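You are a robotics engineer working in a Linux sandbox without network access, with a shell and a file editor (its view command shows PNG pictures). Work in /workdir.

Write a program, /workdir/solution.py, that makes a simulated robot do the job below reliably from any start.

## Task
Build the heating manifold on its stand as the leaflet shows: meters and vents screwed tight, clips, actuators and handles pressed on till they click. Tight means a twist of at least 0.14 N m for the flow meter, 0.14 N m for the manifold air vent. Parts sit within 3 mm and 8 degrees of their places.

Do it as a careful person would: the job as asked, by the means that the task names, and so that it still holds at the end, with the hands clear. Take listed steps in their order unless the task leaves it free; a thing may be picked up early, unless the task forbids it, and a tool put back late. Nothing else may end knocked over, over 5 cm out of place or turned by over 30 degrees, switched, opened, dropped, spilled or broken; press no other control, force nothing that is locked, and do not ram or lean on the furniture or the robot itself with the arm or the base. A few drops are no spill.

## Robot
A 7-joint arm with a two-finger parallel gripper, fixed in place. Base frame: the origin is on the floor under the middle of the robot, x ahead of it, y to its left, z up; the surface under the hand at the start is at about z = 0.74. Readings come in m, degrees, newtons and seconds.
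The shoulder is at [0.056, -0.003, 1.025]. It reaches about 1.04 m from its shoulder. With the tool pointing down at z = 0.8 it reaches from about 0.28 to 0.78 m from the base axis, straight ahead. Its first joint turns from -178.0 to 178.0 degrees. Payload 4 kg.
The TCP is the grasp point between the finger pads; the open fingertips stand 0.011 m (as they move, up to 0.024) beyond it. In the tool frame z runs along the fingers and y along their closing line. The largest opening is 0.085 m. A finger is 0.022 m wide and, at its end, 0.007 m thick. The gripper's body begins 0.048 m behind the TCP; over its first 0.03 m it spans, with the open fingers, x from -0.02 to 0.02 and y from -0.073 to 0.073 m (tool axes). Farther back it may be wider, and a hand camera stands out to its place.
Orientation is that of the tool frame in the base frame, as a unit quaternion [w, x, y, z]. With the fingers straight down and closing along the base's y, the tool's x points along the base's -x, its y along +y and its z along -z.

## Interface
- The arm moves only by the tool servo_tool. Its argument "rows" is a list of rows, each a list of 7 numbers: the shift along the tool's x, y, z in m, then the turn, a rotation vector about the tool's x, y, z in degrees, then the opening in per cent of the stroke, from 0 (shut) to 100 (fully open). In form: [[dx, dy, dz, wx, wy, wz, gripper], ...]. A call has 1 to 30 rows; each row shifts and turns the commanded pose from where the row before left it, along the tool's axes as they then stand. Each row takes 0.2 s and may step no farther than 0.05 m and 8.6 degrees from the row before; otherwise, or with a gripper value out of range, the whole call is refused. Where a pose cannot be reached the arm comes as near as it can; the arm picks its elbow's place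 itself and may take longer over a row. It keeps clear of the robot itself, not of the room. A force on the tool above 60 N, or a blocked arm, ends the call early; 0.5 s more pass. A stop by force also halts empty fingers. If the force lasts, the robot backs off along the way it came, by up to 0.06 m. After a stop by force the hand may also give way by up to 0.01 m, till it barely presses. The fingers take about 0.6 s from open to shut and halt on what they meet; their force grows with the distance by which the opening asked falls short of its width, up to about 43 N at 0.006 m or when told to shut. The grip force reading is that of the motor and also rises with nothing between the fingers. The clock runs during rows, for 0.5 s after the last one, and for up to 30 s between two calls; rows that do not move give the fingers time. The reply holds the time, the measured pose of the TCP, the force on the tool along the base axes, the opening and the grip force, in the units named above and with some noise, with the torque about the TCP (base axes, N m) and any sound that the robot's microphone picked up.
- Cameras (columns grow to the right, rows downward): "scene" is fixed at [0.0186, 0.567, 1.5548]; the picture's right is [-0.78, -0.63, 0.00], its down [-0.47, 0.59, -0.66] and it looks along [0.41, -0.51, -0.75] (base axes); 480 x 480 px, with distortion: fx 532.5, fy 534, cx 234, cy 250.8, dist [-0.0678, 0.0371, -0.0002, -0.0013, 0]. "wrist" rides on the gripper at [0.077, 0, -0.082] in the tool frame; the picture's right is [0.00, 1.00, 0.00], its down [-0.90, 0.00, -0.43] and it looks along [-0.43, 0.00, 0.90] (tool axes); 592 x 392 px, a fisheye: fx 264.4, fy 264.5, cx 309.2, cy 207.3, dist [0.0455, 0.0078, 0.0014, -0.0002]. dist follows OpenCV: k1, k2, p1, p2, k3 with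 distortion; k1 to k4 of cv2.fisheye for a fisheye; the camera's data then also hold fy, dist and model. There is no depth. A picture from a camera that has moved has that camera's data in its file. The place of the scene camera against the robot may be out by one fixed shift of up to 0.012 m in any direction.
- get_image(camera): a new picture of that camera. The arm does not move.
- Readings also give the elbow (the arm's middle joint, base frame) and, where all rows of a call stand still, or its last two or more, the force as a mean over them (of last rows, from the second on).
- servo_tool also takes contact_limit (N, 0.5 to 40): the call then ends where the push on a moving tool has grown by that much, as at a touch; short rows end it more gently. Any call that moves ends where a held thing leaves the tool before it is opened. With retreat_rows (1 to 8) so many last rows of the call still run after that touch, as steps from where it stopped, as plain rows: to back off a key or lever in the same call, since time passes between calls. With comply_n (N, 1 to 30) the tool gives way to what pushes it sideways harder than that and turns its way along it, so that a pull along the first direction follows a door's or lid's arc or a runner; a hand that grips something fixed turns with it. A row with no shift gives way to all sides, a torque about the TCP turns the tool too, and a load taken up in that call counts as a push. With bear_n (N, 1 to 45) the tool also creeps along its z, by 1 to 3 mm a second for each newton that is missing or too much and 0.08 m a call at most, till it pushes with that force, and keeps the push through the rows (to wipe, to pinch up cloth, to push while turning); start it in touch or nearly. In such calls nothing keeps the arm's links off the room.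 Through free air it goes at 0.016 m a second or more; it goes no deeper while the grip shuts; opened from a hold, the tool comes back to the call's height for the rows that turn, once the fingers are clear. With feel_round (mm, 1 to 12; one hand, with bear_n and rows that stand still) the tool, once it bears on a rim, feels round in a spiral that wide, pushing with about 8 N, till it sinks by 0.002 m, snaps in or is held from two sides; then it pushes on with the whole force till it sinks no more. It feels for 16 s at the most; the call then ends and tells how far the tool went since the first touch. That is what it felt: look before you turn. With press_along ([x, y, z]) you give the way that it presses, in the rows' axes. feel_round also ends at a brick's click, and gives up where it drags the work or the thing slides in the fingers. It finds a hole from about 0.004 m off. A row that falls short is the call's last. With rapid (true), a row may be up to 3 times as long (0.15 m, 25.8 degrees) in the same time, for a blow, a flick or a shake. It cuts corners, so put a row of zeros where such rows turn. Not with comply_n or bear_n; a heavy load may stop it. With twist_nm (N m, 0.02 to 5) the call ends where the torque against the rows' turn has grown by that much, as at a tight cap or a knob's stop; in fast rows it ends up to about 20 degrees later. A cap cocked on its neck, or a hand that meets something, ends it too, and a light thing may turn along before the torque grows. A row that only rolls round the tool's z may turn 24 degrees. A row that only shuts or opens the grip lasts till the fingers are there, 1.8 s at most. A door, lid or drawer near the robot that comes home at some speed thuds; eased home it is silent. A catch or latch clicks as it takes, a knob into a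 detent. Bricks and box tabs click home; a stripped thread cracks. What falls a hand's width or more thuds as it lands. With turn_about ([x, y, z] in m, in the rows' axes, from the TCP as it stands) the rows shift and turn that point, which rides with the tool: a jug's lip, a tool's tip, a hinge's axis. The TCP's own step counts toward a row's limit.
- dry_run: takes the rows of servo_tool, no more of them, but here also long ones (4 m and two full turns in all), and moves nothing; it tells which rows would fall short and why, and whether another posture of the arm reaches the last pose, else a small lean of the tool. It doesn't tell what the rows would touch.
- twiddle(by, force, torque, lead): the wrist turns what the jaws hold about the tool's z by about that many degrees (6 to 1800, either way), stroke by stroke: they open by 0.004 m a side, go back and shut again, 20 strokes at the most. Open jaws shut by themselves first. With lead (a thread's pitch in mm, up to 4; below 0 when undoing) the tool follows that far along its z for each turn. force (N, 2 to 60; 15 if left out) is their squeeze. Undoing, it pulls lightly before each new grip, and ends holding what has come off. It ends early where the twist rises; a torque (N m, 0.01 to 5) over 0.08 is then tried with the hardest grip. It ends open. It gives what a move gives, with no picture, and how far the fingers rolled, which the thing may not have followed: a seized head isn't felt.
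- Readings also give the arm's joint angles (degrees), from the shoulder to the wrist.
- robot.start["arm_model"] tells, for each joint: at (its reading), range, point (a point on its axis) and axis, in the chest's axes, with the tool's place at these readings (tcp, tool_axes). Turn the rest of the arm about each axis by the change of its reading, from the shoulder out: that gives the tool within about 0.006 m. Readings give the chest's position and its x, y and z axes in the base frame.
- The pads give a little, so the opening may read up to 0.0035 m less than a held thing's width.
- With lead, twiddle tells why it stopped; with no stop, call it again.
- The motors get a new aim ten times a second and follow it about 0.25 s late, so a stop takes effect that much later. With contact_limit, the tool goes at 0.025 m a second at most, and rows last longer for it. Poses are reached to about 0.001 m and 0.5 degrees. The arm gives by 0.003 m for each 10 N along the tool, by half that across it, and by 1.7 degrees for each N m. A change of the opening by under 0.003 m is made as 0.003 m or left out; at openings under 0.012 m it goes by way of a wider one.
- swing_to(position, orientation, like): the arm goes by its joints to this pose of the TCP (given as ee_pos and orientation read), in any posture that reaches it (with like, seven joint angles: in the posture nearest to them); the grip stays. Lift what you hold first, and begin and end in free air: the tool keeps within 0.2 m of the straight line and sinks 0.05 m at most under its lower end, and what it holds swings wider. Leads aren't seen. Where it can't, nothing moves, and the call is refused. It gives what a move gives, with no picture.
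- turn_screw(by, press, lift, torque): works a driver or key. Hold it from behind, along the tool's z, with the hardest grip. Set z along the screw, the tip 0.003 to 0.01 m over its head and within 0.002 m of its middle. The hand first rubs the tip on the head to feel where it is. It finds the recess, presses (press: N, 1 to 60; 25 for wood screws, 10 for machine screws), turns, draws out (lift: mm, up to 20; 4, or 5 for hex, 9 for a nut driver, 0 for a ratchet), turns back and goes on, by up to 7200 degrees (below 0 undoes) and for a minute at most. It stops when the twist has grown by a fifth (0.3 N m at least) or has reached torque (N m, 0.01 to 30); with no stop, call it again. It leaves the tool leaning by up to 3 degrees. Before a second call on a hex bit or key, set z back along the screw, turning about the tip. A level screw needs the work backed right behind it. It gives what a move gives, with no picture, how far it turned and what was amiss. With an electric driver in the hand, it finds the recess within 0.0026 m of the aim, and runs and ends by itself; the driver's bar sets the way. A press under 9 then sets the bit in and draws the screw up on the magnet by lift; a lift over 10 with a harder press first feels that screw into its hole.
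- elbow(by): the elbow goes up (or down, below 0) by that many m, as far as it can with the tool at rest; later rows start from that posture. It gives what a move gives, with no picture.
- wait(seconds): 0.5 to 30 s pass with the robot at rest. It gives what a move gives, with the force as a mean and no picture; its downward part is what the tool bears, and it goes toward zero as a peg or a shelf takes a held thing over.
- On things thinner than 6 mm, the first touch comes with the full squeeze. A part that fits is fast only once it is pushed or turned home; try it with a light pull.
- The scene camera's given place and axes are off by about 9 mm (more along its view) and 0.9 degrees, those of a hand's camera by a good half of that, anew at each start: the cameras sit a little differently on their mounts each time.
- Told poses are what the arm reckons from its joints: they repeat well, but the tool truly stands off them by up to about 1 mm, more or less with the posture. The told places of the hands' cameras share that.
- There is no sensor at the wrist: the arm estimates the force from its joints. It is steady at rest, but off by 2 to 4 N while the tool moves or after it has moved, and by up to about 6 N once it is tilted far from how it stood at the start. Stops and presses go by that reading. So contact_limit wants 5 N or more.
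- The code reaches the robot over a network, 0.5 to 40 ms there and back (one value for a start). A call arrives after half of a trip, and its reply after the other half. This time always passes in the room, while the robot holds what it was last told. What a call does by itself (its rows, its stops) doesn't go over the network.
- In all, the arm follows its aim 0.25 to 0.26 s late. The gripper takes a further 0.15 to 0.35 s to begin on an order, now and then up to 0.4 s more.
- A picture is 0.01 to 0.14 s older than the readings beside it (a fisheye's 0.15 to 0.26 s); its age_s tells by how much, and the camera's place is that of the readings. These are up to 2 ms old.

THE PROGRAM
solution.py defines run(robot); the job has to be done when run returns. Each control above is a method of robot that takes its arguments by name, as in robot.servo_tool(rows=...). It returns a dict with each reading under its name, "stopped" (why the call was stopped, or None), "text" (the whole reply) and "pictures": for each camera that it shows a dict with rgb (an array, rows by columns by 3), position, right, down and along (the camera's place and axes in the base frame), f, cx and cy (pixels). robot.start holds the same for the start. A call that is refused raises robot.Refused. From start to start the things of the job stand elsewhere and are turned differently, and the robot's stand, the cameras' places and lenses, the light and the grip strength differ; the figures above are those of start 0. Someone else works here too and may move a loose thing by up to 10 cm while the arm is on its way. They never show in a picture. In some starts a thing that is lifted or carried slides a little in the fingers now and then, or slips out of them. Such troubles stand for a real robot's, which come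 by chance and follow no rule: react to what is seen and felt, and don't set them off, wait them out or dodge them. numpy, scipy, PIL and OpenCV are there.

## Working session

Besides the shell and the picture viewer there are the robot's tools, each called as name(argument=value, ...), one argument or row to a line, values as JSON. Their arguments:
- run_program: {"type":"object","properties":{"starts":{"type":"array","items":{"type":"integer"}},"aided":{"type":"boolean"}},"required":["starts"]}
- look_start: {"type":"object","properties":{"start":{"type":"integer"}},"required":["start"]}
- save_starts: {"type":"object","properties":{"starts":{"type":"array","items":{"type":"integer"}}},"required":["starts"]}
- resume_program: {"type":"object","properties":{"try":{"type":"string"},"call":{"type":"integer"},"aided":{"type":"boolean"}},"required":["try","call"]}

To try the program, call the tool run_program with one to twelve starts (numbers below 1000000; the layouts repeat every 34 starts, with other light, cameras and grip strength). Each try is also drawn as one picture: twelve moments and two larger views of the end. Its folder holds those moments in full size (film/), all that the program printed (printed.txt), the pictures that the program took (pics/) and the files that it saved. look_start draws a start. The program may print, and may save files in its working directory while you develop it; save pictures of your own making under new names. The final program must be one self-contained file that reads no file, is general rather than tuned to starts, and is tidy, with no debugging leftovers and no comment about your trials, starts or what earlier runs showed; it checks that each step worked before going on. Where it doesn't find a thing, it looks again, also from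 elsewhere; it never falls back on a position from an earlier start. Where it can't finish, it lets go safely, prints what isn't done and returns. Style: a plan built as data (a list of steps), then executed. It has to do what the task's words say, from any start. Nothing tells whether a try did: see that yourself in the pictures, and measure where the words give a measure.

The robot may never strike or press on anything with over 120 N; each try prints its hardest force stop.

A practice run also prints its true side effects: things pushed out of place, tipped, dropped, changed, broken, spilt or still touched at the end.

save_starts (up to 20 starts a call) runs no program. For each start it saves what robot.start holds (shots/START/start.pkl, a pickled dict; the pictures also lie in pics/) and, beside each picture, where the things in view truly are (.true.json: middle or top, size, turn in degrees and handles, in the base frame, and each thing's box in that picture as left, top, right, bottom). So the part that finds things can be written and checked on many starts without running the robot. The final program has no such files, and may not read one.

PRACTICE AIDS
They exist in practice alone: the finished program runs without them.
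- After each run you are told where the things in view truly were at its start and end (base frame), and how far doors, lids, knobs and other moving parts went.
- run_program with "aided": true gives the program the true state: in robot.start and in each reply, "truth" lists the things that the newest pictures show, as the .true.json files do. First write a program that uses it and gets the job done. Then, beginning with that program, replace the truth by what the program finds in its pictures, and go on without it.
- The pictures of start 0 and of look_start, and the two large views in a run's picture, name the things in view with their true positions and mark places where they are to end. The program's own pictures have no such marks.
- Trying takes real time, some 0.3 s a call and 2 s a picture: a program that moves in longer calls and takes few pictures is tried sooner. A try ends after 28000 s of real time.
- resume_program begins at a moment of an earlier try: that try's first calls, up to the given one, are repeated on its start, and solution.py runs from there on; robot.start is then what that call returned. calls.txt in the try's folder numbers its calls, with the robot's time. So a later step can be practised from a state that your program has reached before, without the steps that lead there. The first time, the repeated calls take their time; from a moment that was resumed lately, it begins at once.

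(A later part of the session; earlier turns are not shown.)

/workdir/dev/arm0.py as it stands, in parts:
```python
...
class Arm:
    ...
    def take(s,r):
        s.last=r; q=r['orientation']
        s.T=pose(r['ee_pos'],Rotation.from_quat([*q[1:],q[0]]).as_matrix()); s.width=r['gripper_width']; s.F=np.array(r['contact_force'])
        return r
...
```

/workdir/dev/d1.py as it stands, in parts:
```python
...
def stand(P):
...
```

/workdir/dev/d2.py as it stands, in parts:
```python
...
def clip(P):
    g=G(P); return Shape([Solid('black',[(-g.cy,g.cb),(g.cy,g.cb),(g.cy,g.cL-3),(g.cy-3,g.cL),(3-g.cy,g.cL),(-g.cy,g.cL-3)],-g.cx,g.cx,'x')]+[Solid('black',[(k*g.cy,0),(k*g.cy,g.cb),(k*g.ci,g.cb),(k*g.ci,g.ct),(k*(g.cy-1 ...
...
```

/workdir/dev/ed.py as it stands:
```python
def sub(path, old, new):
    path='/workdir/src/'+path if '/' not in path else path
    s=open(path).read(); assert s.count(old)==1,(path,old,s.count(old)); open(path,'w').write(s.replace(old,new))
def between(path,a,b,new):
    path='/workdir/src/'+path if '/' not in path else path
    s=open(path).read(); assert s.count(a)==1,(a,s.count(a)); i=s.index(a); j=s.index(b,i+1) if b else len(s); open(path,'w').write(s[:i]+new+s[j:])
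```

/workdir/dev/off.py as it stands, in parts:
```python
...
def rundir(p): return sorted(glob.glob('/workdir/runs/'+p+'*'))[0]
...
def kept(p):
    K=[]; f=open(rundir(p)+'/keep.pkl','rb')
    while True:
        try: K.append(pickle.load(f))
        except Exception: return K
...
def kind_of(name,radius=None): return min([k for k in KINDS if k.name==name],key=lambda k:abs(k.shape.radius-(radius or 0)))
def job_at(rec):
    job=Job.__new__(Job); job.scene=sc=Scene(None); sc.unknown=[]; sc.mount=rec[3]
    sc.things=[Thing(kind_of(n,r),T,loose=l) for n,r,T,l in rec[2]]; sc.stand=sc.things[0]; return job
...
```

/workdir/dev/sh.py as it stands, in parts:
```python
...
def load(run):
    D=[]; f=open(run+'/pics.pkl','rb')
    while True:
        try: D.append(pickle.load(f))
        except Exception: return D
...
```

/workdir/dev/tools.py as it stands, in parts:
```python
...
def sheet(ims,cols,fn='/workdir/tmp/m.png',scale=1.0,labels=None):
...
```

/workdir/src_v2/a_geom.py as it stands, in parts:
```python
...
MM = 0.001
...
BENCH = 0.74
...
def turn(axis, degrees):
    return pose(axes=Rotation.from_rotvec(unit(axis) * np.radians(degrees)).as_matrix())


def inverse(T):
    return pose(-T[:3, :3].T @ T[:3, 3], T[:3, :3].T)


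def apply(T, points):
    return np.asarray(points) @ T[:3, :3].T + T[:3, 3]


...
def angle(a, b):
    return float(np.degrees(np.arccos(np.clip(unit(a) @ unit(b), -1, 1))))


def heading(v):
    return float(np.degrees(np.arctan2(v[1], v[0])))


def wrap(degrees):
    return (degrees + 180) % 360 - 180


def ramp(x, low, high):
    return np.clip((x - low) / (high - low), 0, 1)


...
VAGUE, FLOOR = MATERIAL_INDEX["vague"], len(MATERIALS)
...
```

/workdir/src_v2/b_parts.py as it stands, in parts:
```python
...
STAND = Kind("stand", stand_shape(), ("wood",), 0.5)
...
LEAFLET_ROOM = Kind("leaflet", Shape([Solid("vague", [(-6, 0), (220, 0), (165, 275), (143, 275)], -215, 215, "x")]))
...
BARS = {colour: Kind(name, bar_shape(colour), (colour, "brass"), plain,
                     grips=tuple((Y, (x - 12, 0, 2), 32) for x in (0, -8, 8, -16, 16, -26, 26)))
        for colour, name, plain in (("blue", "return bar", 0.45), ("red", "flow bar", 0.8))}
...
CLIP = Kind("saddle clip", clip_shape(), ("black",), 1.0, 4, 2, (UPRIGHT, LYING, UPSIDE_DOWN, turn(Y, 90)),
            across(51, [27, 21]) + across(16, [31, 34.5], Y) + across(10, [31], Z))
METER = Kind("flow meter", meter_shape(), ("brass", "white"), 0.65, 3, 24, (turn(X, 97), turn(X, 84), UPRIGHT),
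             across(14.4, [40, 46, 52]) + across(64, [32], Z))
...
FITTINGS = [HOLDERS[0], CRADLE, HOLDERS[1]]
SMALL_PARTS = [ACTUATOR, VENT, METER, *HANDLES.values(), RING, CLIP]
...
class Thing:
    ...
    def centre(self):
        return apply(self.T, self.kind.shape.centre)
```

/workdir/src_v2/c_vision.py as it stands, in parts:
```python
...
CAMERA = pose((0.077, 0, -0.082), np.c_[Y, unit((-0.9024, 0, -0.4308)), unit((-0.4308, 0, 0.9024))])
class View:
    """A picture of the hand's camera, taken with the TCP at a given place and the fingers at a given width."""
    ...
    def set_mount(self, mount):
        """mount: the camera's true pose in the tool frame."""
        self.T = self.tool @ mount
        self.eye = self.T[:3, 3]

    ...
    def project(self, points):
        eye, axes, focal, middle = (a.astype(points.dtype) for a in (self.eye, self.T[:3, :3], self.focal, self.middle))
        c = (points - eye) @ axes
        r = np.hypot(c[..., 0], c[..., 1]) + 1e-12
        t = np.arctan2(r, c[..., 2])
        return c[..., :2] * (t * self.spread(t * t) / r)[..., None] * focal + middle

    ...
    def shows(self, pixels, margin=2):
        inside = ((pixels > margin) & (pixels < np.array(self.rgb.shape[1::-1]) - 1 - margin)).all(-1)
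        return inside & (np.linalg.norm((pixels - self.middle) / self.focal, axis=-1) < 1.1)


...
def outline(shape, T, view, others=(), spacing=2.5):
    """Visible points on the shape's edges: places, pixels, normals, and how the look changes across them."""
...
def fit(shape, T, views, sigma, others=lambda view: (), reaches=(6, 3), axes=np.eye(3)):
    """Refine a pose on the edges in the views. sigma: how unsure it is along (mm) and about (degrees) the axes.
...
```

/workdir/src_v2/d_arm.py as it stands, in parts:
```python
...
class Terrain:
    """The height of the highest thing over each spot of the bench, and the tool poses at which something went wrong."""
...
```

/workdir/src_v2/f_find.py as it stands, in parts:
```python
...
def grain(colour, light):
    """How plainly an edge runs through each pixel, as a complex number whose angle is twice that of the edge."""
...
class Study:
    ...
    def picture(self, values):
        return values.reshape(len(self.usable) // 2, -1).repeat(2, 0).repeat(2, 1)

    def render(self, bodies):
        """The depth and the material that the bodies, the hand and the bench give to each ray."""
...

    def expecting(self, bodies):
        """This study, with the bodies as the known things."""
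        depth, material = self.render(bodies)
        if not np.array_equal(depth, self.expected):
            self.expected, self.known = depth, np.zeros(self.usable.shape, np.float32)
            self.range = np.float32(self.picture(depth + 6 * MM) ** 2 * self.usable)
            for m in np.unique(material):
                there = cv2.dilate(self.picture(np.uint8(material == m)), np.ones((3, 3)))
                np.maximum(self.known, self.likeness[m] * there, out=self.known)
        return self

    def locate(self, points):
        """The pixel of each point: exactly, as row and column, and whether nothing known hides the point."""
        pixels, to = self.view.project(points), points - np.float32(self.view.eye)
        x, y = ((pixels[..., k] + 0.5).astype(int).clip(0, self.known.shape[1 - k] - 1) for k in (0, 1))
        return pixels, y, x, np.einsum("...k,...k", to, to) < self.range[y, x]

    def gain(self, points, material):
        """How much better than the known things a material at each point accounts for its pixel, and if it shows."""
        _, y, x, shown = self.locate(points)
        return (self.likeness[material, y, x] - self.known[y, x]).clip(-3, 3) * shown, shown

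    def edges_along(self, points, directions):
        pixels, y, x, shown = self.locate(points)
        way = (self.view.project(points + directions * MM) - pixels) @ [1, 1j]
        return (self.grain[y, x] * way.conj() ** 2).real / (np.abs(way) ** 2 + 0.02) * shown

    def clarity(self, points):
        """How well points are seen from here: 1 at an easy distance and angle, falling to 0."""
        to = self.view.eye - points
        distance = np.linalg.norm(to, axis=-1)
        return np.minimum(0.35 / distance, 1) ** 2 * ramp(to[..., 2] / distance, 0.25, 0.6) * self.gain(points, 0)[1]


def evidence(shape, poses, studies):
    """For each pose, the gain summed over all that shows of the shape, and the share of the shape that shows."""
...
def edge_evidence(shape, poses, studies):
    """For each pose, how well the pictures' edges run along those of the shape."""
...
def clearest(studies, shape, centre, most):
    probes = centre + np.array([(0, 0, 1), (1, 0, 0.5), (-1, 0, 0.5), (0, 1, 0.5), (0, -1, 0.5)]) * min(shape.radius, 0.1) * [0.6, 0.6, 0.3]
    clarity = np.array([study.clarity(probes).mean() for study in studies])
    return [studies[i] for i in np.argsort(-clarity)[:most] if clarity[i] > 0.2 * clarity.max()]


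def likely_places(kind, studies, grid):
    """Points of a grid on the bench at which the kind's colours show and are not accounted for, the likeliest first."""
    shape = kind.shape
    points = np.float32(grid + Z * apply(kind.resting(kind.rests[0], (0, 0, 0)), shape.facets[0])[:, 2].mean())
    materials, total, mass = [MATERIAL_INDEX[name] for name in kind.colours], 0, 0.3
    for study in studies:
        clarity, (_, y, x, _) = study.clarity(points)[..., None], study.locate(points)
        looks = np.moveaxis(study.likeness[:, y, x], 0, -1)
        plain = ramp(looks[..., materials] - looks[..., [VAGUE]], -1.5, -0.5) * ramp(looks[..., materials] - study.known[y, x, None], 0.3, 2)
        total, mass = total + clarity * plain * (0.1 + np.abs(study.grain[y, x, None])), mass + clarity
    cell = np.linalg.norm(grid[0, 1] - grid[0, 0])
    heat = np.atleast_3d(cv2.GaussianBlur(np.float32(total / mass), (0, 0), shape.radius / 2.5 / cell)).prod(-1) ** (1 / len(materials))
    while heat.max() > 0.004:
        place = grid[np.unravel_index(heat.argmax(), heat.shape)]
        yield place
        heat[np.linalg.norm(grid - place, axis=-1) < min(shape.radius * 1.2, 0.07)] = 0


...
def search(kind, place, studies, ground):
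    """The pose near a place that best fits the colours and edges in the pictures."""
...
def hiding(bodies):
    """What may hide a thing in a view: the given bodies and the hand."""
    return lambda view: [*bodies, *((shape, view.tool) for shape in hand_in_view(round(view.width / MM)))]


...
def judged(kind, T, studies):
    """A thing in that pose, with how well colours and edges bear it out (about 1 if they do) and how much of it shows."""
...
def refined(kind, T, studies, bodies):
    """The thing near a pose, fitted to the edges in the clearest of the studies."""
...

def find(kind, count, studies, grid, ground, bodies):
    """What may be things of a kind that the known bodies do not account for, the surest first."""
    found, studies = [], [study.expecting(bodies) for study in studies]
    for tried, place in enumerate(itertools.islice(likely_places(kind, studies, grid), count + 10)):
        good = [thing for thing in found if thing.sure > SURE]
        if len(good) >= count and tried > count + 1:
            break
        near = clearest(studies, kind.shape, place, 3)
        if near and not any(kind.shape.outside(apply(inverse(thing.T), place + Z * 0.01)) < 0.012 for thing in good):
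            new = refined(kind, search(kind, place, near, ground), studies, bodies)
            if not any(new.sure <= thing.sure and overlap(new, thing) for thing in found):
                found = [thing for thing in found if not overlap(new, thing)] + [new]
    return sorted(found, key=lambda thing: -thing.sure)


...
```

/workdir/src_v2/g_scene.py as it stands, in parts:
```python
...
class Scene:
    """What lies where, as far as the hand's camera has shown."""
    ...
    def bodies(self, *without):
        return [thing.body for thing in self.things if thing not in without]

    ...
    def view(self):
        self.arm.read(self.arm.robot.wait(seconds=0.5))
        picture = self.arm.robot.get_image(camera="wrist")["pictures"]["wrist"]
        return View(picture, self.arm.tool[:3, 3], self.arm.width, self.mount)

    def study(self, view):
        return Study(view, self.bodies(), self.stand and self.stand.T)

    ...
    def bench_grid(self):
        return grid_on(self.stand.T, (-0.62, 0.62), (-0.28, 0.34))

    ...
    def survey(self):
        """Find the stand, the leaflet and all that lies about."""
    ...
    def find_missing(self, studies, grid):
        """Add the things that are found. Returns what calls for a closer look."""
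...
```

```bash
cd /workdir && sed -i "s#path='/workdir/src/'+path if#path='/workdir/src/'+path.replace('.py','')+'.py' if#" dev/ed.py && ./py tmp/e.py && ./py -m dev.mem | cut -c1-150 | head -22
```

```text
import 81 peak 81 0.3
views 96 peak 96 0.4
5 studies 133 peak 143 0.9
stand 152 peak 209 2.2
LEAF [(1.54, array([-79., 193.]))]
studies 218 peak 301 6.5
  FIND return bar 1 [(1.24, 438, -10, 784)]
  FIND flow bar 1 [(1.21, 335, 192, 783)]
  FIND holder 1 [(0.97, 595, 260, 748), (0.44, 345, -182, 748)]
  FIND cradle 2 [(4.35, 335, -195, 759), (1.98, 335, 185, 759), (0.0, 459, 419, 759)]
  FIND holder 1 [(0.82, 465, 375, 748)]
  FIND actuator 3 [(1.22, 421, -159, 760), (1.09, 681, -206, 760), (0.02, 272, -300, 760), (0.0, 536, 80, 887)]
  FIND air vent 2 [(1.31, 660, 271, 754), (1.21, 628, 468, 754), (0.0, 404, 381, 768)]
  FIND flow meter 3 [(1.35, 421, 165, 751), (1.19, 417, 260, 751), (0.71, 420, 377, 751), (0.0, 296, -4, 755)]
  FIND blue handle 1 [(1.17, 425, -333, 748)]
  FIND red handle 1 [(1.16, 563, -318, 748), (0.16, 671, 174, 748)]
  FIND lock ring 3 [(1.32, 632, 38, 748), (1.31, 513, 159, 747), (1.27, 673, 179, 747)]
  FIND saddle clip 4 [(1.58, 531, 409, 748), (1.57, 509, 261, 748), (1.37, 568, -219, 748), (1.31, 373, -477, 748), (0.11, 283, -301, 754)]
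stock 239 peak 301 37.7
survey 239 peak 301 37.7
return bar 226 peak 301 41.9
flow bar 226 peak 301 46.1
```

```bash
cd /workdir && cat > tmp/e.py <<'E'
from dev.ed import *
sub('f_find','''    return numbers.reshape(light.shape).astype(np.min_scalar_type(len(palette))), np.float32(found)''','''    return numbers.astype(np.min_scalar_type(len(palette))), np.float32(found)''')
sub('f_find','''    return np.int8(60 * (cv2.GaussianBlur(doubled, (0, 0), 0.6) + cv2.GaussianBlur(doubled, (0, 0), 2.5)))
''','''    return np.int8(60 * (cv2.GaussianBlur(doubled, (0, 0), 0.6) + cv2.GaussianBlur(doubled, (0, 0), 2.5))).reshape(-1, 2)
''')
between('f_find','    def expecting(','    def clarity(','''    def expecting(self, bodies):
        """This study, with the bodies as the known things."""
        depth, material = self.render(bodies)
        reach = (depth + 6 * MM) ** 2 * self.usable
        if not np.array_equal(reach, self.reach):
            self.reach, self.known = reach, np.zeros(len(self.entry), np.float32)
            for m in np.unique(material):
                there = cv2.dilate(self.picture(np.uint8(material == m)), np.ones((3, 3))).ravel()
                np.maximum(self.known, self.likeness[m].take(self.entry) * there, out=self.known)
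        return self

    def locate(self, points):
        """The pixel of each point, exactly and by its number, and whether nothing known hides the point."""
        (rows, columns, _), pixels, to = self.view.rgb.shape, self.view.project(points), points - np.float32(self.view.eye)
        x, y = (np.int32(pixels[..., k] + 0.5).clip(0, size - 1) for k, size in enumerate((columns, rows)))
        return pixels, y * columns + x, np.einsum("...k,...k", to, to) < self.reach.take(y // 2 * (columns // 2) + x // 2)

    def like(self, material, numbers):
        return self.likeness.take(np.int32(material) * self.likeness.shape[1] + self.entry.take(numbers))

    def grain_at(self, numbers):
        return (self.grain.take(numbers, 0) / np.float32(60)).view(np.complex64)[..., 0]

    def gain(self, points, material):
        """How much better than the known things a material at each point accounts for its pixel, and if it shows."""
        _, numbers, shown = self.locate(points)
        return (self.like(material, numbers) - self.known.take(numbers)).clip(-3, 3) * shown, shown

    def edges_along(self, points, directions):
        pixels, numbers, shown = self.locate(points)
        way = (self.view.project(points + directions * MM) - pixels) @ [1, 1j]
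        return (self.grain_at(numbers) * way.conj() ** 2).real / (np.abs(way) ** 2 + 0.02) * shown

''')
sub('f_find','self.layers, self.range = {}, None','self.layers, self.reach = {}, None')
sub('f_find','* self.gain(points, 0)[1]','* self.locate(points)[2]')
between('f_find','        clarity, (_, y, x, _) =','    cell =','''        clarity, numbers = study.clarity(points)[..., None], study.locate(points)[1][..., None]
        own = study.like(materials, numbers)
        plain = ramp(own - study.like(VAGUE, numbers), -1.5, -0.5) * ramp(own - study.known.take(numbers), 0.3, 2)
        total, mass = total + clarity * plain * (0.1 + np.abs(study.grain_at(numbers))), mass + clarity
''')
E
./py tmp/e.py && ./py -m dev.mem | cut -c1-150 | grep -v FIND | head -8; ./py -m cProfile -s tottime -m dev.mem | grep -A14 tottime | cut -c1-130
```

```text
import 81 peak 81 0.4
views 96 peak 96 0.4
5 studies 133 peak 144 0.9
stand 154 peak 214 2.0
LEAF [(1.54, array([-79., 193.]))]
studies 231 peak 302 5.8
stock 251 peak 302 33.4
survey 251 peak 302 33.4
   ncalls  tottime  percall  cumtime  percall filename:lineno(function)
   795836   16.137    0.000   16.137    0.000 {method 'reduce' of 'numpy.ufunc' objects}
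     8940    8.715    0.001    9.735    0.001 c_vision.py:33(project)
      315    3.924    0.012   13.187    0.042 f_find.py:148(edge_evidence)
   145739    3.697    0.000   15.536    0.000 a_geom.py:143(outside)
    10328    3.414    0.000    3.414    0.000 {built-in method numpy._core._multiarray_umath.c_einsum}
   133249    2.038    0.000    2.057    0.000 a_geom.py:45(apply)
    12462    1.570    0.000    1.570    0.000 {method 'take' of 'numpy.ndarray' objects}
     4793    1.483    0.000   11.225    0.002 f_find.py:105(locate)
     1899    1.064    0.001    1.064    0.001 {dilate}
    13308    1.018    0.000    1.018    0.000 c_vision.py:29(spread)
    31797    0.916    0.000    0.916    0.000 {method 'nonzero' of 'numpy.ndarray' objects}
     2884    0.737    0.000    1.308    0.000 a_geom.py:198(cast)
        9    0.671    0.075   21.150    2.350 e_plan.py:30(grasp_table)
     1027    0.661    0.001    6.027    0.006 f_find.py:122(edges_along)
```

```bash
cd /workdir && cat > dev/sv.py <<'E'
from dev.off import *
import os
def survey_of(run):
    """offline scene + studies of the first sweep (cached stand/mount)"""
    f=open(rundir(run)+'/pics.pkl','rb'); D=[]
    while True:
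        try: d=pickle.load(f)
        except Exception: break
        if len(D)>=21 or len(D)>11 and 'sweep' not in d['tag']: break
        D.append(d)
    V=[View(d['pic'],d['p'],d['w'],CAMERA) for d in D]; sc=Scene(None); it=iter(V)
    sc.look_at=lambda *a,**k:[v for v in [next(it,None)] if v]
    c='/workdir/tmp/sv_%s.pkl'%run
    if os.path.exists(c):
        sc.mount,T,LT=pickle.load(open(c,'rb')); sc.stand=Thing(STAND,T,loose=False); sc.things=[sc.stand,Thing(LEAFLET_ROOM,LT,loose=False)]
        for v in V: v.set_mount(sc.mount)
        S=[sc.study(v) for v in V]
    else:
        S=[]; ts=sc.take_stock; sc.take_stock=lambda s,g,r:S.extend(s); sc.survey(); sc.take_stock=ts
        pickle.dump((sc.mount,sc.stand.T,sc.things[1].T),open(c,'wb'))
    truth={}
    for d in D:
        for x in d.get('truth') or []: truth[x['name'],tuple(np.round(x['centre'],2))]=x
    return sc,S,list(truth.values())
RUNS=['031_start%d'%k for k in (0,1,2,4,5,6,7,8,9,10,11,21)]+['030_start23']
E
cat > dev/t2.py <<'E'
from dev.sv import *
L.log=lambda *a:None
for run in RUNS[int(sys.argv[1])::2]:
    sc,S,truth=survey_of(run); out=[]
    for kind in BARS.values():
        f=find(kind,1,S,sc.bench_grid(),Terrain([sc.stand.body]),sc.bodies())[0]
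        t=[x for x in truth if x['name']==kind.name][0]
        g=refined(kind,f.T@turn(Z,180),S,sc.bodies())
        for h in (f,g):
            near=clearest(S,kind.shape,h.centre,5)
            sup=fit(kind.shape,h.T,[s.view for s in near],(0,0,0,0,0,0),hiding(sc.bodies()),(3,))[1]
            (c,),(n,)=evidence(kind.shape,h.T[None],near)
            out.append('%s %.2f c%.2f e%.2f s%.2f d%d'%('OK ' if abs(wrap(heading(h.T[:3,0])-t['yaw']))<20 else 'rev',h.sure,c/(n+.25),edge_evidence(kind.shape,h.T[None],near)[0]/(n+.25),sup,np.linalg.norm(h.centre-t['centre'])/MM))
        sc.things.append(f)
    print(run,' | '.join(out),flush=True)
E
(./py -m dev.t2 0 > tmp/a.txt & ./py -m dev.t2 1 > tmp/b.txt; wait; cat tmp/a.txt tmp/b.txt)
```

```text
031_start0 OK  0.82 c0.66 e0.56 s0.49 d1 | rev 0.76 c0.57 e0.60 s0.48 d13 | OK  0.81 c0.98 e0.67 s0.42 d0 | rev 0.43 c0.74 e0.47 s0.40 d12
031_start2 OK  1.44 c0.94 e0.69 s0.45 d0 | rev 1.22 c0.88 e0.63 s0.40 d13 | OK  1.00 c1.27 e0.63 s0.38 d1 | rev 0.69 c1.05 e0.52 s0.33 d13
031_start5 rev 0.89 c0.68 e0.59 s0.44 d13 | OK  1.16 c0.81 e0.65 s0.50 d0 | OK  0.96 c1.14 e0.68 s0.44 d1 | rev 0.77 c1.06 e0.58 s0.38 d14
031_start7 OK  0.60 c0.48 e0.57 s0.43 d0 | rev 0.41 c0.36 e0.51 s0.37 d14 | OK  1.26 c1.29 e0.78 s0.51 d1 | rev 0.81 c1.09 e0.59 s0.43 d13
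031_start9 rev 0.88 c0.75 e0.52 s0.36 d14 | OK  1.16 c0.88 e0.59 s0.40 d0 | OK  0.98 c1.15 e0.68 s0.42 d1 | rev 0.60 c0.87 e0.55 s0.34 d15
031_start11 OK  0.83 c0.65 e0.57 s0.35 d0 | rev 0.54 c0.47 e0.52 s0.33 d14 | OK  0.95 c1.17 e0.65 s0.38 d1 | rev 0.72 c1.07 e0.54 s0.31 d13
030_start23 OK  0.54 c0.42 e0.59 s0.38 d3 | rev 0.37 c0.30 e0.57 s0.35 d14 | OK  0.96 c1.28 e0.60 s0.40 d0 | rev 0.76 c1.02 e0.60 s0.40 d14
031_start1 rev 0.78 c0.60 e0.58 s0.47 d13 | OK  1.05 c0.78 e0.61 s0.48 d1 | OK  1.41 c1.54 e0.73 s0.47 d1 | rev 1.08 c1.40 e0.62 s0.41 d13
031_start4 OK  0.54 c0.48 e0.51 s0.37 d3 | rev 0.11 c0.11 e0.47 s0.27 d15 | OK  0.17 c0.30 e0.45 s0.32 d3 | rev 0.05 c0.10 e0.41 s0.28 d13
031_start6 OK  0.79 c0.63 e0.57 s0.39 d0 | rev 0.48 c0.46 e0.48 s0.32 d14 | OK  1.00 c1.25 e0.64 s0.34 d3 | rev 0.89 c1.28 e0.55 s0.32 d13
031_start8 OK  0.99 c0.65 e0.68 s0.43 d0 | rev 0.73 c0.52 e0.63 s0.38 d14 | OK  1.26 c1.25 e0.81 s0.47 d2 | rev 0.88 c1.02 e0.69 s0.42 d14
031_start10 OK  1.15 c0.77 e0.67 s0.43 d1 | rev 0.78 c0.55 e0.64 s0.37 d14 | OK  1.18 c1.39 e0.68 s0.40 d2 | rev 0.78 c1.10 e0.57 s0.34 d13
031_start21 OK  0.94 c0.65 e0.65 s0.44 d1 | rev 0.54 c0.40 e0.61 s0.38 d14 | OK  0.74 c0.89 e0.66 s0.45 d3 | rev 0.50 c0.73 e0.54 s0.37 d14
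```

```bash
cd /workdir && cat > tmp/e.py <<'E'
from dev.ed import *
sub('f_find','''def find(kind, count,''','''def either_way(kind, T, studies, bodies):
    """As refined, but a bar is also tried end for end, as which it looks much the same."""
    poses = [T, T @ turn(Z, 180)] if kind in BARS.values() else [T]
    return max((refined(kind, T, studies, bodies) for T in poses), key=lambda thing: thing.sure)


def find(kind, count,''')
sub('f_find','new = refined(kind, search(','new = either_way(kind, search(')
E
./py tmp/e.py; cat > dev/t3.py <<'E'
from dev.sv import *
L.log=lambda *a:None
L.FLOORPEN=float(sys.argv[1])
NM={'lock ring':'lock ring','actuator':'actuator','air vent':'air vent','blue handle':'blue butt','red handle':'red butt'}
for run in RUNS:
    sc,S,truth=survey_of(run); out=[]; F=[]; of=find
    def fnd(*a):
        r=of(*a); F.extend(r); return r
    L.find=fnd; sc.find_missing(S,sc.bench_grid()); L.find=of
    for x in truth:
        k=[k for k in [*BARS.values(),*SMALL_PARTS] if NM.get(k.name,k.name) in x['name']]
        if not k: continue
        m=[f for f in F if f.kind is k[0] and np.linalg.norm(f.centre-x['centre'])<0.008]
        s=max([f.sure for f in m],default=-1)
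        if s<0.7: out.append('%s %.2f (%d,%d)'%(k[0].name,s,*apply(inverse(sc.stand.T),x['centre'])[:2]/MM))
    for f in F:
        if f.kind.grips and f.sure>0.25 and not any(NM.get(f.kind.name,f.kind.name) in x['name'] and np.linalg.norm(f.centre-x['centre'])<0.008 for x in truth):
            out.append('?%s %.2f (%d,%d)'%(f.kind.name,f.sure,*apply(inverse(sc.stand.T),f.centre)[:2]/MM))
    print(run[4:],len(truth),'; '.join(out),flush=True)
E
(./py -m dev.t3 0 > tmp/a.txt & ./py -m dev.t3 1 > tmp/b.txt; wait; cat tmp/a.txt; echo; cat tmp/b.txt)
```

```text
start0 16 ?air vent 1.02 (-314,-162); ?blue handle 1.07 (411,125); ?red handle 1.19 (310,-58)
start1 16 ?air vent 1.19 (-493,-99); ?blue handle 1.03 (335,151); ?red handle 1.05 (449,-41); ?red handle 0.26 (-406,4)
start2 16 actuator 0.02 (299,-251); ?air vent 1.21 (-468,103); ?blue handle 1.17 (332,-100); ?red handle 1.16 (317,38)
start4 16 flow bar 0.42 (-278,-237); flow meter 0.67 (-240,-102); actuator 0.69 (493,-54); ?air vent 0.79 (-144,-65); ?blue handle 1.10 (166,-23); ?red handle 1.23 (453,-192); ?saddle clip 0.92 (-336,-216)
start5 16 ?air vent 1.06 (-76,119); ?blue handle 0.82 (229,-254); ?red handle 1.12 (250,-12)
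start6 16 ?air vent 0.82 (-295,-71); ?blue handle 1.06 (304,76); ?red handle 1.10 (28,123)
start7 16 flow bar 0.42 (-29,-76); ?return bar 0.96 (-29,-75); ?air vent 1.08 (-146,135); ?air vent 0.40 (324,-194); ?air vent 0.33 (69,-196); ?blue handle 0.86 (461,86); ?red handle 1.11 (300,66); ?saddle clip 0.37 (159,-168); ?saddle clip 0.25 (239,-167)
start8 16 saddle clip 0.52 (-15,-116); actuator 0.53 (325,250); ?actuator 0.57 (-237,219); ?air vent 1.14 (-403,-131); ?blue handle 1.13 (244,7); ?red handle 1.15 (356,109)
start9 16 saddle clip -1.00 (-116,-113); actuator 0.48 (353,-182); ?air vent 0.73 (-258,215); ?blue handle 1.11 (434,75); ?red handle 1.22 (391,-84); ?red handle 0.27 (-212,141); ?saddle clip 0.90 (-109,-111)
start10 16 flow meter 0.61 (-251,114); ?air vent 0.88 (-411,0); ?blue handle 1.01 (129,-115); ?red handle 1.27 (189,-50); ?red handle 0.44 (-328,127)
start11 16 saddle clip 0.57 (-35,-245); ?air vent 1.00 (-396,154); ?blue handle 1.07 (382,156); ?red handle 1.20 (80,137); ?red handle 0.32 (-277,281)
start21 16 saddle clip 0.66 (147,-255); actuator 0.24 (60,-242); flow meter 0.05 (-75,-256); actuator 0.60 (387,81); ?air vent 0.86 (-261,119); ?blue handle 0.97 (250,-250); ?red handle 1.15 (276,76)
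start23 16 flow meter 0.39 (-344,-59); ?air vent 0.99 (-236,-28); ?blue handle 1.21 (204,34); ?red handle 1.10 (-40,131)

start0 16 ?air vent 1.02 (-314,-162); ?blue handle 1.07 (411,125); ?red handle 1.19 (310,-58)
start1 16 ?air vent 1.19 (-493,-99); ?blue handle 1.03 (335,151); ?red handle 1.05 (449,-41); ?red handle 0.26 (-406,4)
start2 16 actuator 0.25 (299,-251); ?air vent 1.21 (-468,103); ?blue handle 1.17 (332,-100); ?red handle 1.16 (317,38)
start4 16 flow bar 0.55 (-278,-237); flow meter 0.67 (-240,-102); actuator 0.69 (493,-54); ?air vent 0.79 (-144,-65); ?blue handle 1.10 (166,-23); ?red handle 1.23 (453,-192); ?saddle clip 0.86 (-336,-216)
start5 16 ?air vent 1.06 (-76,119); ?blue handle 0.82 (229,-254); ?red handle 1.12 (250,-12)
start6 16 ?air vent 0.82 (-295,-71); ?blue handle 1.06 (304,76); ?red handle 1.10 (28,123)
start7 16 ?air vent 1.08 (-146,135); ?blue handle 0.86 (461,86); ?red handle 1.11 (300,66)
start8 16 saddle clip 0.52 (-15,-116); actuator 0.53 (325,250); ?actuator 0.57 (-237,219); ?air vent 1.14 (-403,-131); ?blue handle 1.13 (244,7); ?red handle 1.15 (356,109)
start9 16 saddle clip -1.00 (-116,-113); actuator 0.48 (353,-182); ?air vent 0.73 (-258,215); ?blue handle 1.11 (434,75); ?red handle 1.22 (391,-84); ?red handle 0.27 (-212,141); ?saddle clip 0.90 (-109,-111)
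start10 16 flow meter 0.61 (-251,114); ?air vent 0.88 (-411,0); ?blue handle 1.01 (129,-115); ?red handle 1.27 (189,-50); ?red handle 0.44 (-328,127)
start11 16 saddle clip 0.57 (-35,-245); ?air vent 1.00 (-396,154); ?blue handle 1.07 (382,156); ?red handle 1.20 (80,137); ?red handle 0.32 (-277,281)
start21 16 actuator 0.33 (60,-242); flow meter 0.19 (-75,-256); actuator 0.60 (387,81); ?air vent 0.86 (-261,119); ?blue handle 0.98 (250,-250); ?red handle 1.15 (276,76)
start23 16 flow meter 0.39 (-344,-59); ?air vent 0.99 (-236,-28); ?blue handle 1.21 (204,34); ?red handle 1.10 (-40,131)
```

```bash
cd /workdir && cat > dev/t4.py <<'E'
from dev.sv import *
L.log=lambda *a:None
ims=[];lab=[]
for run,p in (('031_start2',(299,-251)),('031_start21',(-75,-256)),('031_start4',(-336,-216)),('031_start9',(-116,-113)),('031_start8',(-237,219))):
    sc,S,truth=survey_of(run); P=apply(sc.stand.T,np.r_[p,10]*MM)
    for s in S: s.expecting(sc.bodies())
    for s in clearest(S,METER.shape,P,4):
        u,v=np.int32(s.view.project(P[None])[0]); im=cv2.copyMakeBorder(s.view.rgb,80,80,80,80,0)[v+80-55:v+80+55,u+80-70:u+80+70]
        ims.append(cv2.resize(im,None,fx=2.2,fy=2.2,interpolation=cv2.INTER_CUBIC)); lab.append(run)
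sheet(ims,4,labels=lab)
E
./py -m dev.t4;  ./py -m dev.tr 031_start9 "clip" 20 50 | cut -c1-220
```

```text
20 view<look_at<sweep [644. 406. 946.] [([407, 481, 748], 8.0, 90), ([411, 166, 748], -95.0, 90), ([629, 66, 748], -179.0, 90), ([604, -293, 748], 137.0, 90)]
44 view<look_at<look_round [663.  46. 855.] [([407, 481, 748], 8.0, 90), ([387, 79, 748], -93.0, 90), ([629, 66, 748], -179.0, 90), ([604, -293, 748], 137.0, 90)]
47 view<pick<shift_thing [630.  66. 765.] [([407, 481, 748], 8.0, 90), ([387, 79, 748], -93.0, 90), ([629, 66, 748], -154.0, 90), ([604, -293, 748], 137.0, 90)]
48 view<look_at_load<carry [ 406. -432.  799.] [([407, 481, 748], 8.0, 90), ([387, 79, 748], -93.0, 90), ([405, -431, 782], -73.0, 90), ([604, -293, 748], 137.0, 90)]
49 view<reach_round<pick [ 398. -417.  814.] [([407, 481, 748], 8.0, 90), ([387, 79, 748], -93.0, 90), ([405, -431, 748], 119.0, 90), ([604, -293, 748], 137.0, 90)]
50 view<pick<shift_thing [ 398. -417.  764.] [([407, 481, 748], 8.0, 90), ([387, 79, 748], -93.0, 90), ([406, -431, 748], 101.0, 90), ([604, -293, 748], 137.0, 90)]
```

View /workdir/tmp/m.png

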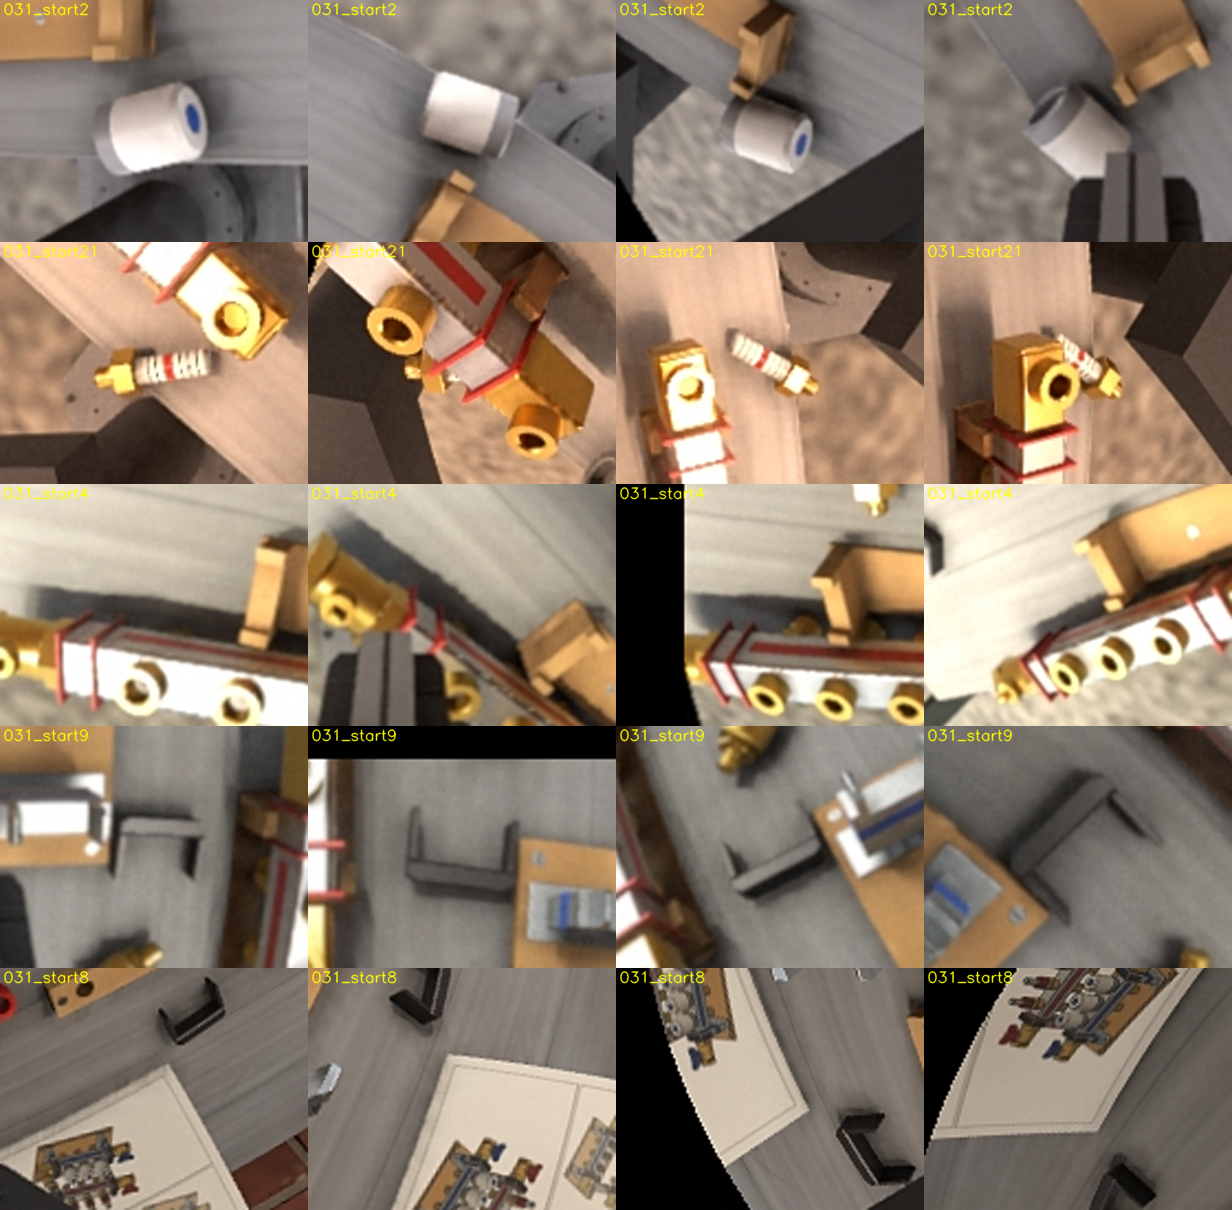

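```bash
cd /workdir && cat > dev/ex.py <<'E'
from dev.off import *
# all 'wanted' examinations of aided runs: (run, thing as refitted, studies, bodies, truth)
NM={'blue handle':'blue butt','red handle':'red butt'}
def exams(run,names=None):
    K=kept(run); D=load(rundir(run)); scenes=[r for r in K if r[1]=='scene']
    for r in K:
        if r[1]=='recheck' and r[6] and (not names or r[2] in names):
            rec=([s for s in scenes if s[0]<r[0]] or scenes[:1])[-1]; sc=job_at(rec).scene; sc.mount=r[7]
            th=Thing(kind_of(r[2]),r[3],r[4]); 
            if rec[0]>r[0] and th.kind.name=='return bar': sc.things=[t for t in sc.things if t.kind is not th.kind]
            sc.things=[t for t in sc.things if not(t.kind is th.kind and t.loose and np.linalg.norm(t.centre-th.centre)<0.03)]
            ds=[d for d in D[r[0]-1:r[0]+1] if 'look_at<' in d['tag']]
            tr=[x for x in ds[-1]['truth'] or [] if NM.get(r[2],r[2]) in x['name']] if ds else []
            tr=min(tr,key=lambda x:np.linalg.norm(x['centre']-th.centre),default=None)
            if tr and np.linalg.norm(tr['centre']-th.centre)<0.03: yield r[0],sc,th,[sc.study(View(d['pic'],d['p'],d['w'],r[7])) for d in ds],tr
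def overlay(view,things,z=3,half=60):
    u,v=np.int32(view.project(things[0].centre[None])[0]); im=cv2.copyMakeBorder(view.rgb,200,200,200,200,0)[v+200-half:v+200+half,u+200-half:u+200+half]
    im=cv2.resize(im,None,fx=z,fy=z,interpolation=cv2.INTER_CUBIC)
    for t,c in zip(things,((255,0,255),(0,255,0),(0,255,255))):
        for p in outline(*t.body,view)[1]: cv2.circle(im,tuple(np.int32((p-(u-half,v-half)+0.5)*z).tolist()),1,c,-1)
    return im
if __name__=='__main__':
    ims=[]
    for run in sys.argv[1:]:
        last=None
        for n,sc,th,S,tr in exams(run):
            if last is not None and np.linalg.norm(last-th.centre)<0.01: continue
            last=th.centre; b=sc.bodies(); S=[s.expecting(b) for s in S]
            a=judged(th.kind,th.T,S); g=Terrain([t.body for t in sc.things if t.kind in (STAND,*FITTINGS)])
            f=either_way(th.kind,search(th.kind,th.centre*(1,1,0)+Z*BENCH,S,g),S,b)
            ea,ef=(np.linalg.norm(x.centre-tr['centre'])/MM for x in (a,f))
            if max(ea,ef)>2.5 or angle(a.T[:3,2],f.T[:3,2])>8 or a.sure<0.55 or th.kind in BARS.values():
                print(run,n,th.kind.name,'old %.2f err %.1f | new %.2f err %.1f'%(a.sure,ea,f.sure,ef),int(angle(a.T[:3,2],f.T[:3,2])),*(['flip %.2f'%refined(th.kind,f.T@turn(Z,180),S,b).sure] if th.kind in BARS.values() else []),flush=True)
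                if th.kind is CLIP: ims+=[overlay(s.view,[a,f]) for s in S]
    if ims: sheet(ims[:8],4)
E
(./py -m dev.ex 031_start9 031_start2 031_start6 030_start5 > tmp/a.txt; cp tmp/m.png tmp/m1.png ) & ./py -m dev.ex 031_start7 031_start21 030_start23 030_start21 > tmp/b.txt; wait; cat tmp/a.txt tmp/b.txt
```

```text
031_start9 24 return bar old 1.30 err 1.4 | new 1.31 err 1.5 0 flip 1.02
031_start9 30 flow bar old 1.53 err 0.5 | new 1.52 err 0.5 0 flip 1.40
031_start9 42 saddle clip old 1.17 err 3.6 | new 0.99 err 0.1 3
031_start2 35 return bar old 1.04 err 13.9 | new 1.40 err 1.2 0 flip 1.05
031_start2 41 flow bar old 1.33 err 1.0 | new 1.34 err 1.0 0 flip 1.13
031_start2 74 saddle clip old 1.14 err 0.8 | new 0.71 err 8.6 0
031_start6 27 return bar old 1.13 err 1.4 | new 1.12 err 1.2 0 flip 1.06
031_start6 33 flow bar old 1.57 err 0.4 | new 1.57 err 0.4 0 flip 1.19
031_start6 45 saddle clip old 0.81 err 0.4 | new 0.93 err 5.1 3
031_start6 77 saddle clip old 0.00 err 25.4 | new 1.36 err 0.2 2
031_start6 85 saddle clip old 0.00 err 20.3 | new 1.57 err 0.9 0
031_start6 89 saddle clip old 0.00 err 28.2 | new 0.14 err 14.2 90
031_start6 93 saddle clip old 0.00 err 24.6 | new 1.71 err 0.3 1
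031_start6 97 saddle clip old 0.00 err 26.7 | new 0.05 err 21.2 91
031_start6 109 saddle clip old 0.00 err 26.0 | new 1.46 err 0.3 7
031_start6 113 saddle clip old 0.00 err 25.8 | new 0.11 err 11.5 84
031_start6 117 saddle clip old 0.00 err 26.8 | new 0.01 err 20.4 97
031_start6 121 saddle clip old 0.00 err 24.9 | new 0.12 err 11.2 83
031_start6 125 saddle clip old 0.00 err 23.4 | new 0.11 err 11.2 83
031_start6 129 saddle clip old 0.00 err 25.3 | new 0.15 err 16.8 82
031_start6 133 saddle clip old 0.00 err 24.5 | new 1.02 err 0.6 2
031_start6 137 saddle clip old 0.00 err 21.3 | new 1.55 err 0.4 0
031_start6 141 saddle clip old 0.00 err 23.2 | new 1.20 err 0.4 3
031_start6 145 saddle clip old 0.00 err 20.7 | new 1.41 err 1.2 0
031_start6 149 saddle clip old 0.00 err 21.5 | new 1.30 err 1.0 1
031_start6 154 saddle clip old 0.00 err 21.0 | new 1.17 err 1.0 0
031_start6 158 saddle clip old 0.00 err 21.6 | new 1.42 err 0.8 0
031_start6 162 saddle clip old 0.00 err 24.0 | new 1.27 err 1.6 3
031_start6 166 saddle clip old 0.00 err 25.1 | new 1.22 err 0.8 0
031_start6 170 saddle clip old 0.00 err 25.3 | new 1.31 err 0.6 0
031_start6 174 saddle clip old 0.00 err 24.7 | new 1.14 err 1.4 0
031_start6 178 saddle clip old 0.00 err 26.7 | new 1.35 err 1.1 1
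031_start6 182 saddle clip old 0.00 err 24.5 | new 1.29 err 1.0 0
031_start6 186 saddle clip old 0.00 err 22.9 | new 1.69 err 1.1 0
031_start6 190 saddle clip old 0.00 err 24.6 | new 1.29 err 1.3 3
031_start6 194 saddle clip old 0.00 err 21.3 | new 1.61 err 1.6 0
031_start6 198 saddle clip old 0.00 err 23.5 | new 1.22 err 1.6 2
031_start6 202 saddle clip old 0.00 err 22.9 | new 1.18 err 1.8 2
031_start6 206 saddle clip old 0.00 err 26.1 | new 1.20 err 0.5 2
031_start6 210 saddle clip old 0.00 err 25.1 | new 1.26 err 0.8 2
031_start6 214 saddle clip old 0.00 err 27.5 | new 1.28 err 0.5 3
031_start6 218 saddle clip old 0.00 err 25.0 | new 0.14 err 15.2 90
030_start5 24 return bar old 1.26 err 0.4 | new 1.25 err 0.4 0 flip 0.89
030_start5 30 flow bar old 1.55 err 1.1 | new 1.54 err 1.1 0 flip 1.39
031_start7 32 return bar old 2.22 err 1.0 | new 2.13 err 0.9 0 flip 1.84
031_start7 44 flow bar old 0.87 err 1.5 | new 0.86 err 1.6 0 flip 0.78
031_start7 50 return bar old 2.47 err 0.6 | new 2.46 err 0.6 0 flip 1.80
031_start21 32 return bar old 2.35 err 0.4 | new 2.35 err 0.4 0 flip 1.88
031_start21 38 flow bar old 1.34 err 1.1 | new 1.35 err 1.1 0 flip 1.34
030_start23 33 return bar old 1.93 err 1.0 | new 1.95 err 1.0 0 flip 1.65
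030_start23 39 flow bar old 1.52 err 1.5 | new 1.50 err 1.5 0 flip 1.26
030_start23 96 saddle clip old 0.52 err 1.4 | new 0.52 err 1.4 0
030_start23 157 flow meter old 0.92 err 1.2 | new 0.14 err 9.9 2
030_start21 31 return bar old 2.47 err 0.5 | new 2.49 err 0.4 0 flip 1.82
030_start21 37 flow bar old 1.29 err 0.7 | new 1.28 err 0.7 0 flip 1.23
030_start21 93 saddle clip old 0.01 err 15.2 | new 1.26 err 0.7 6
```

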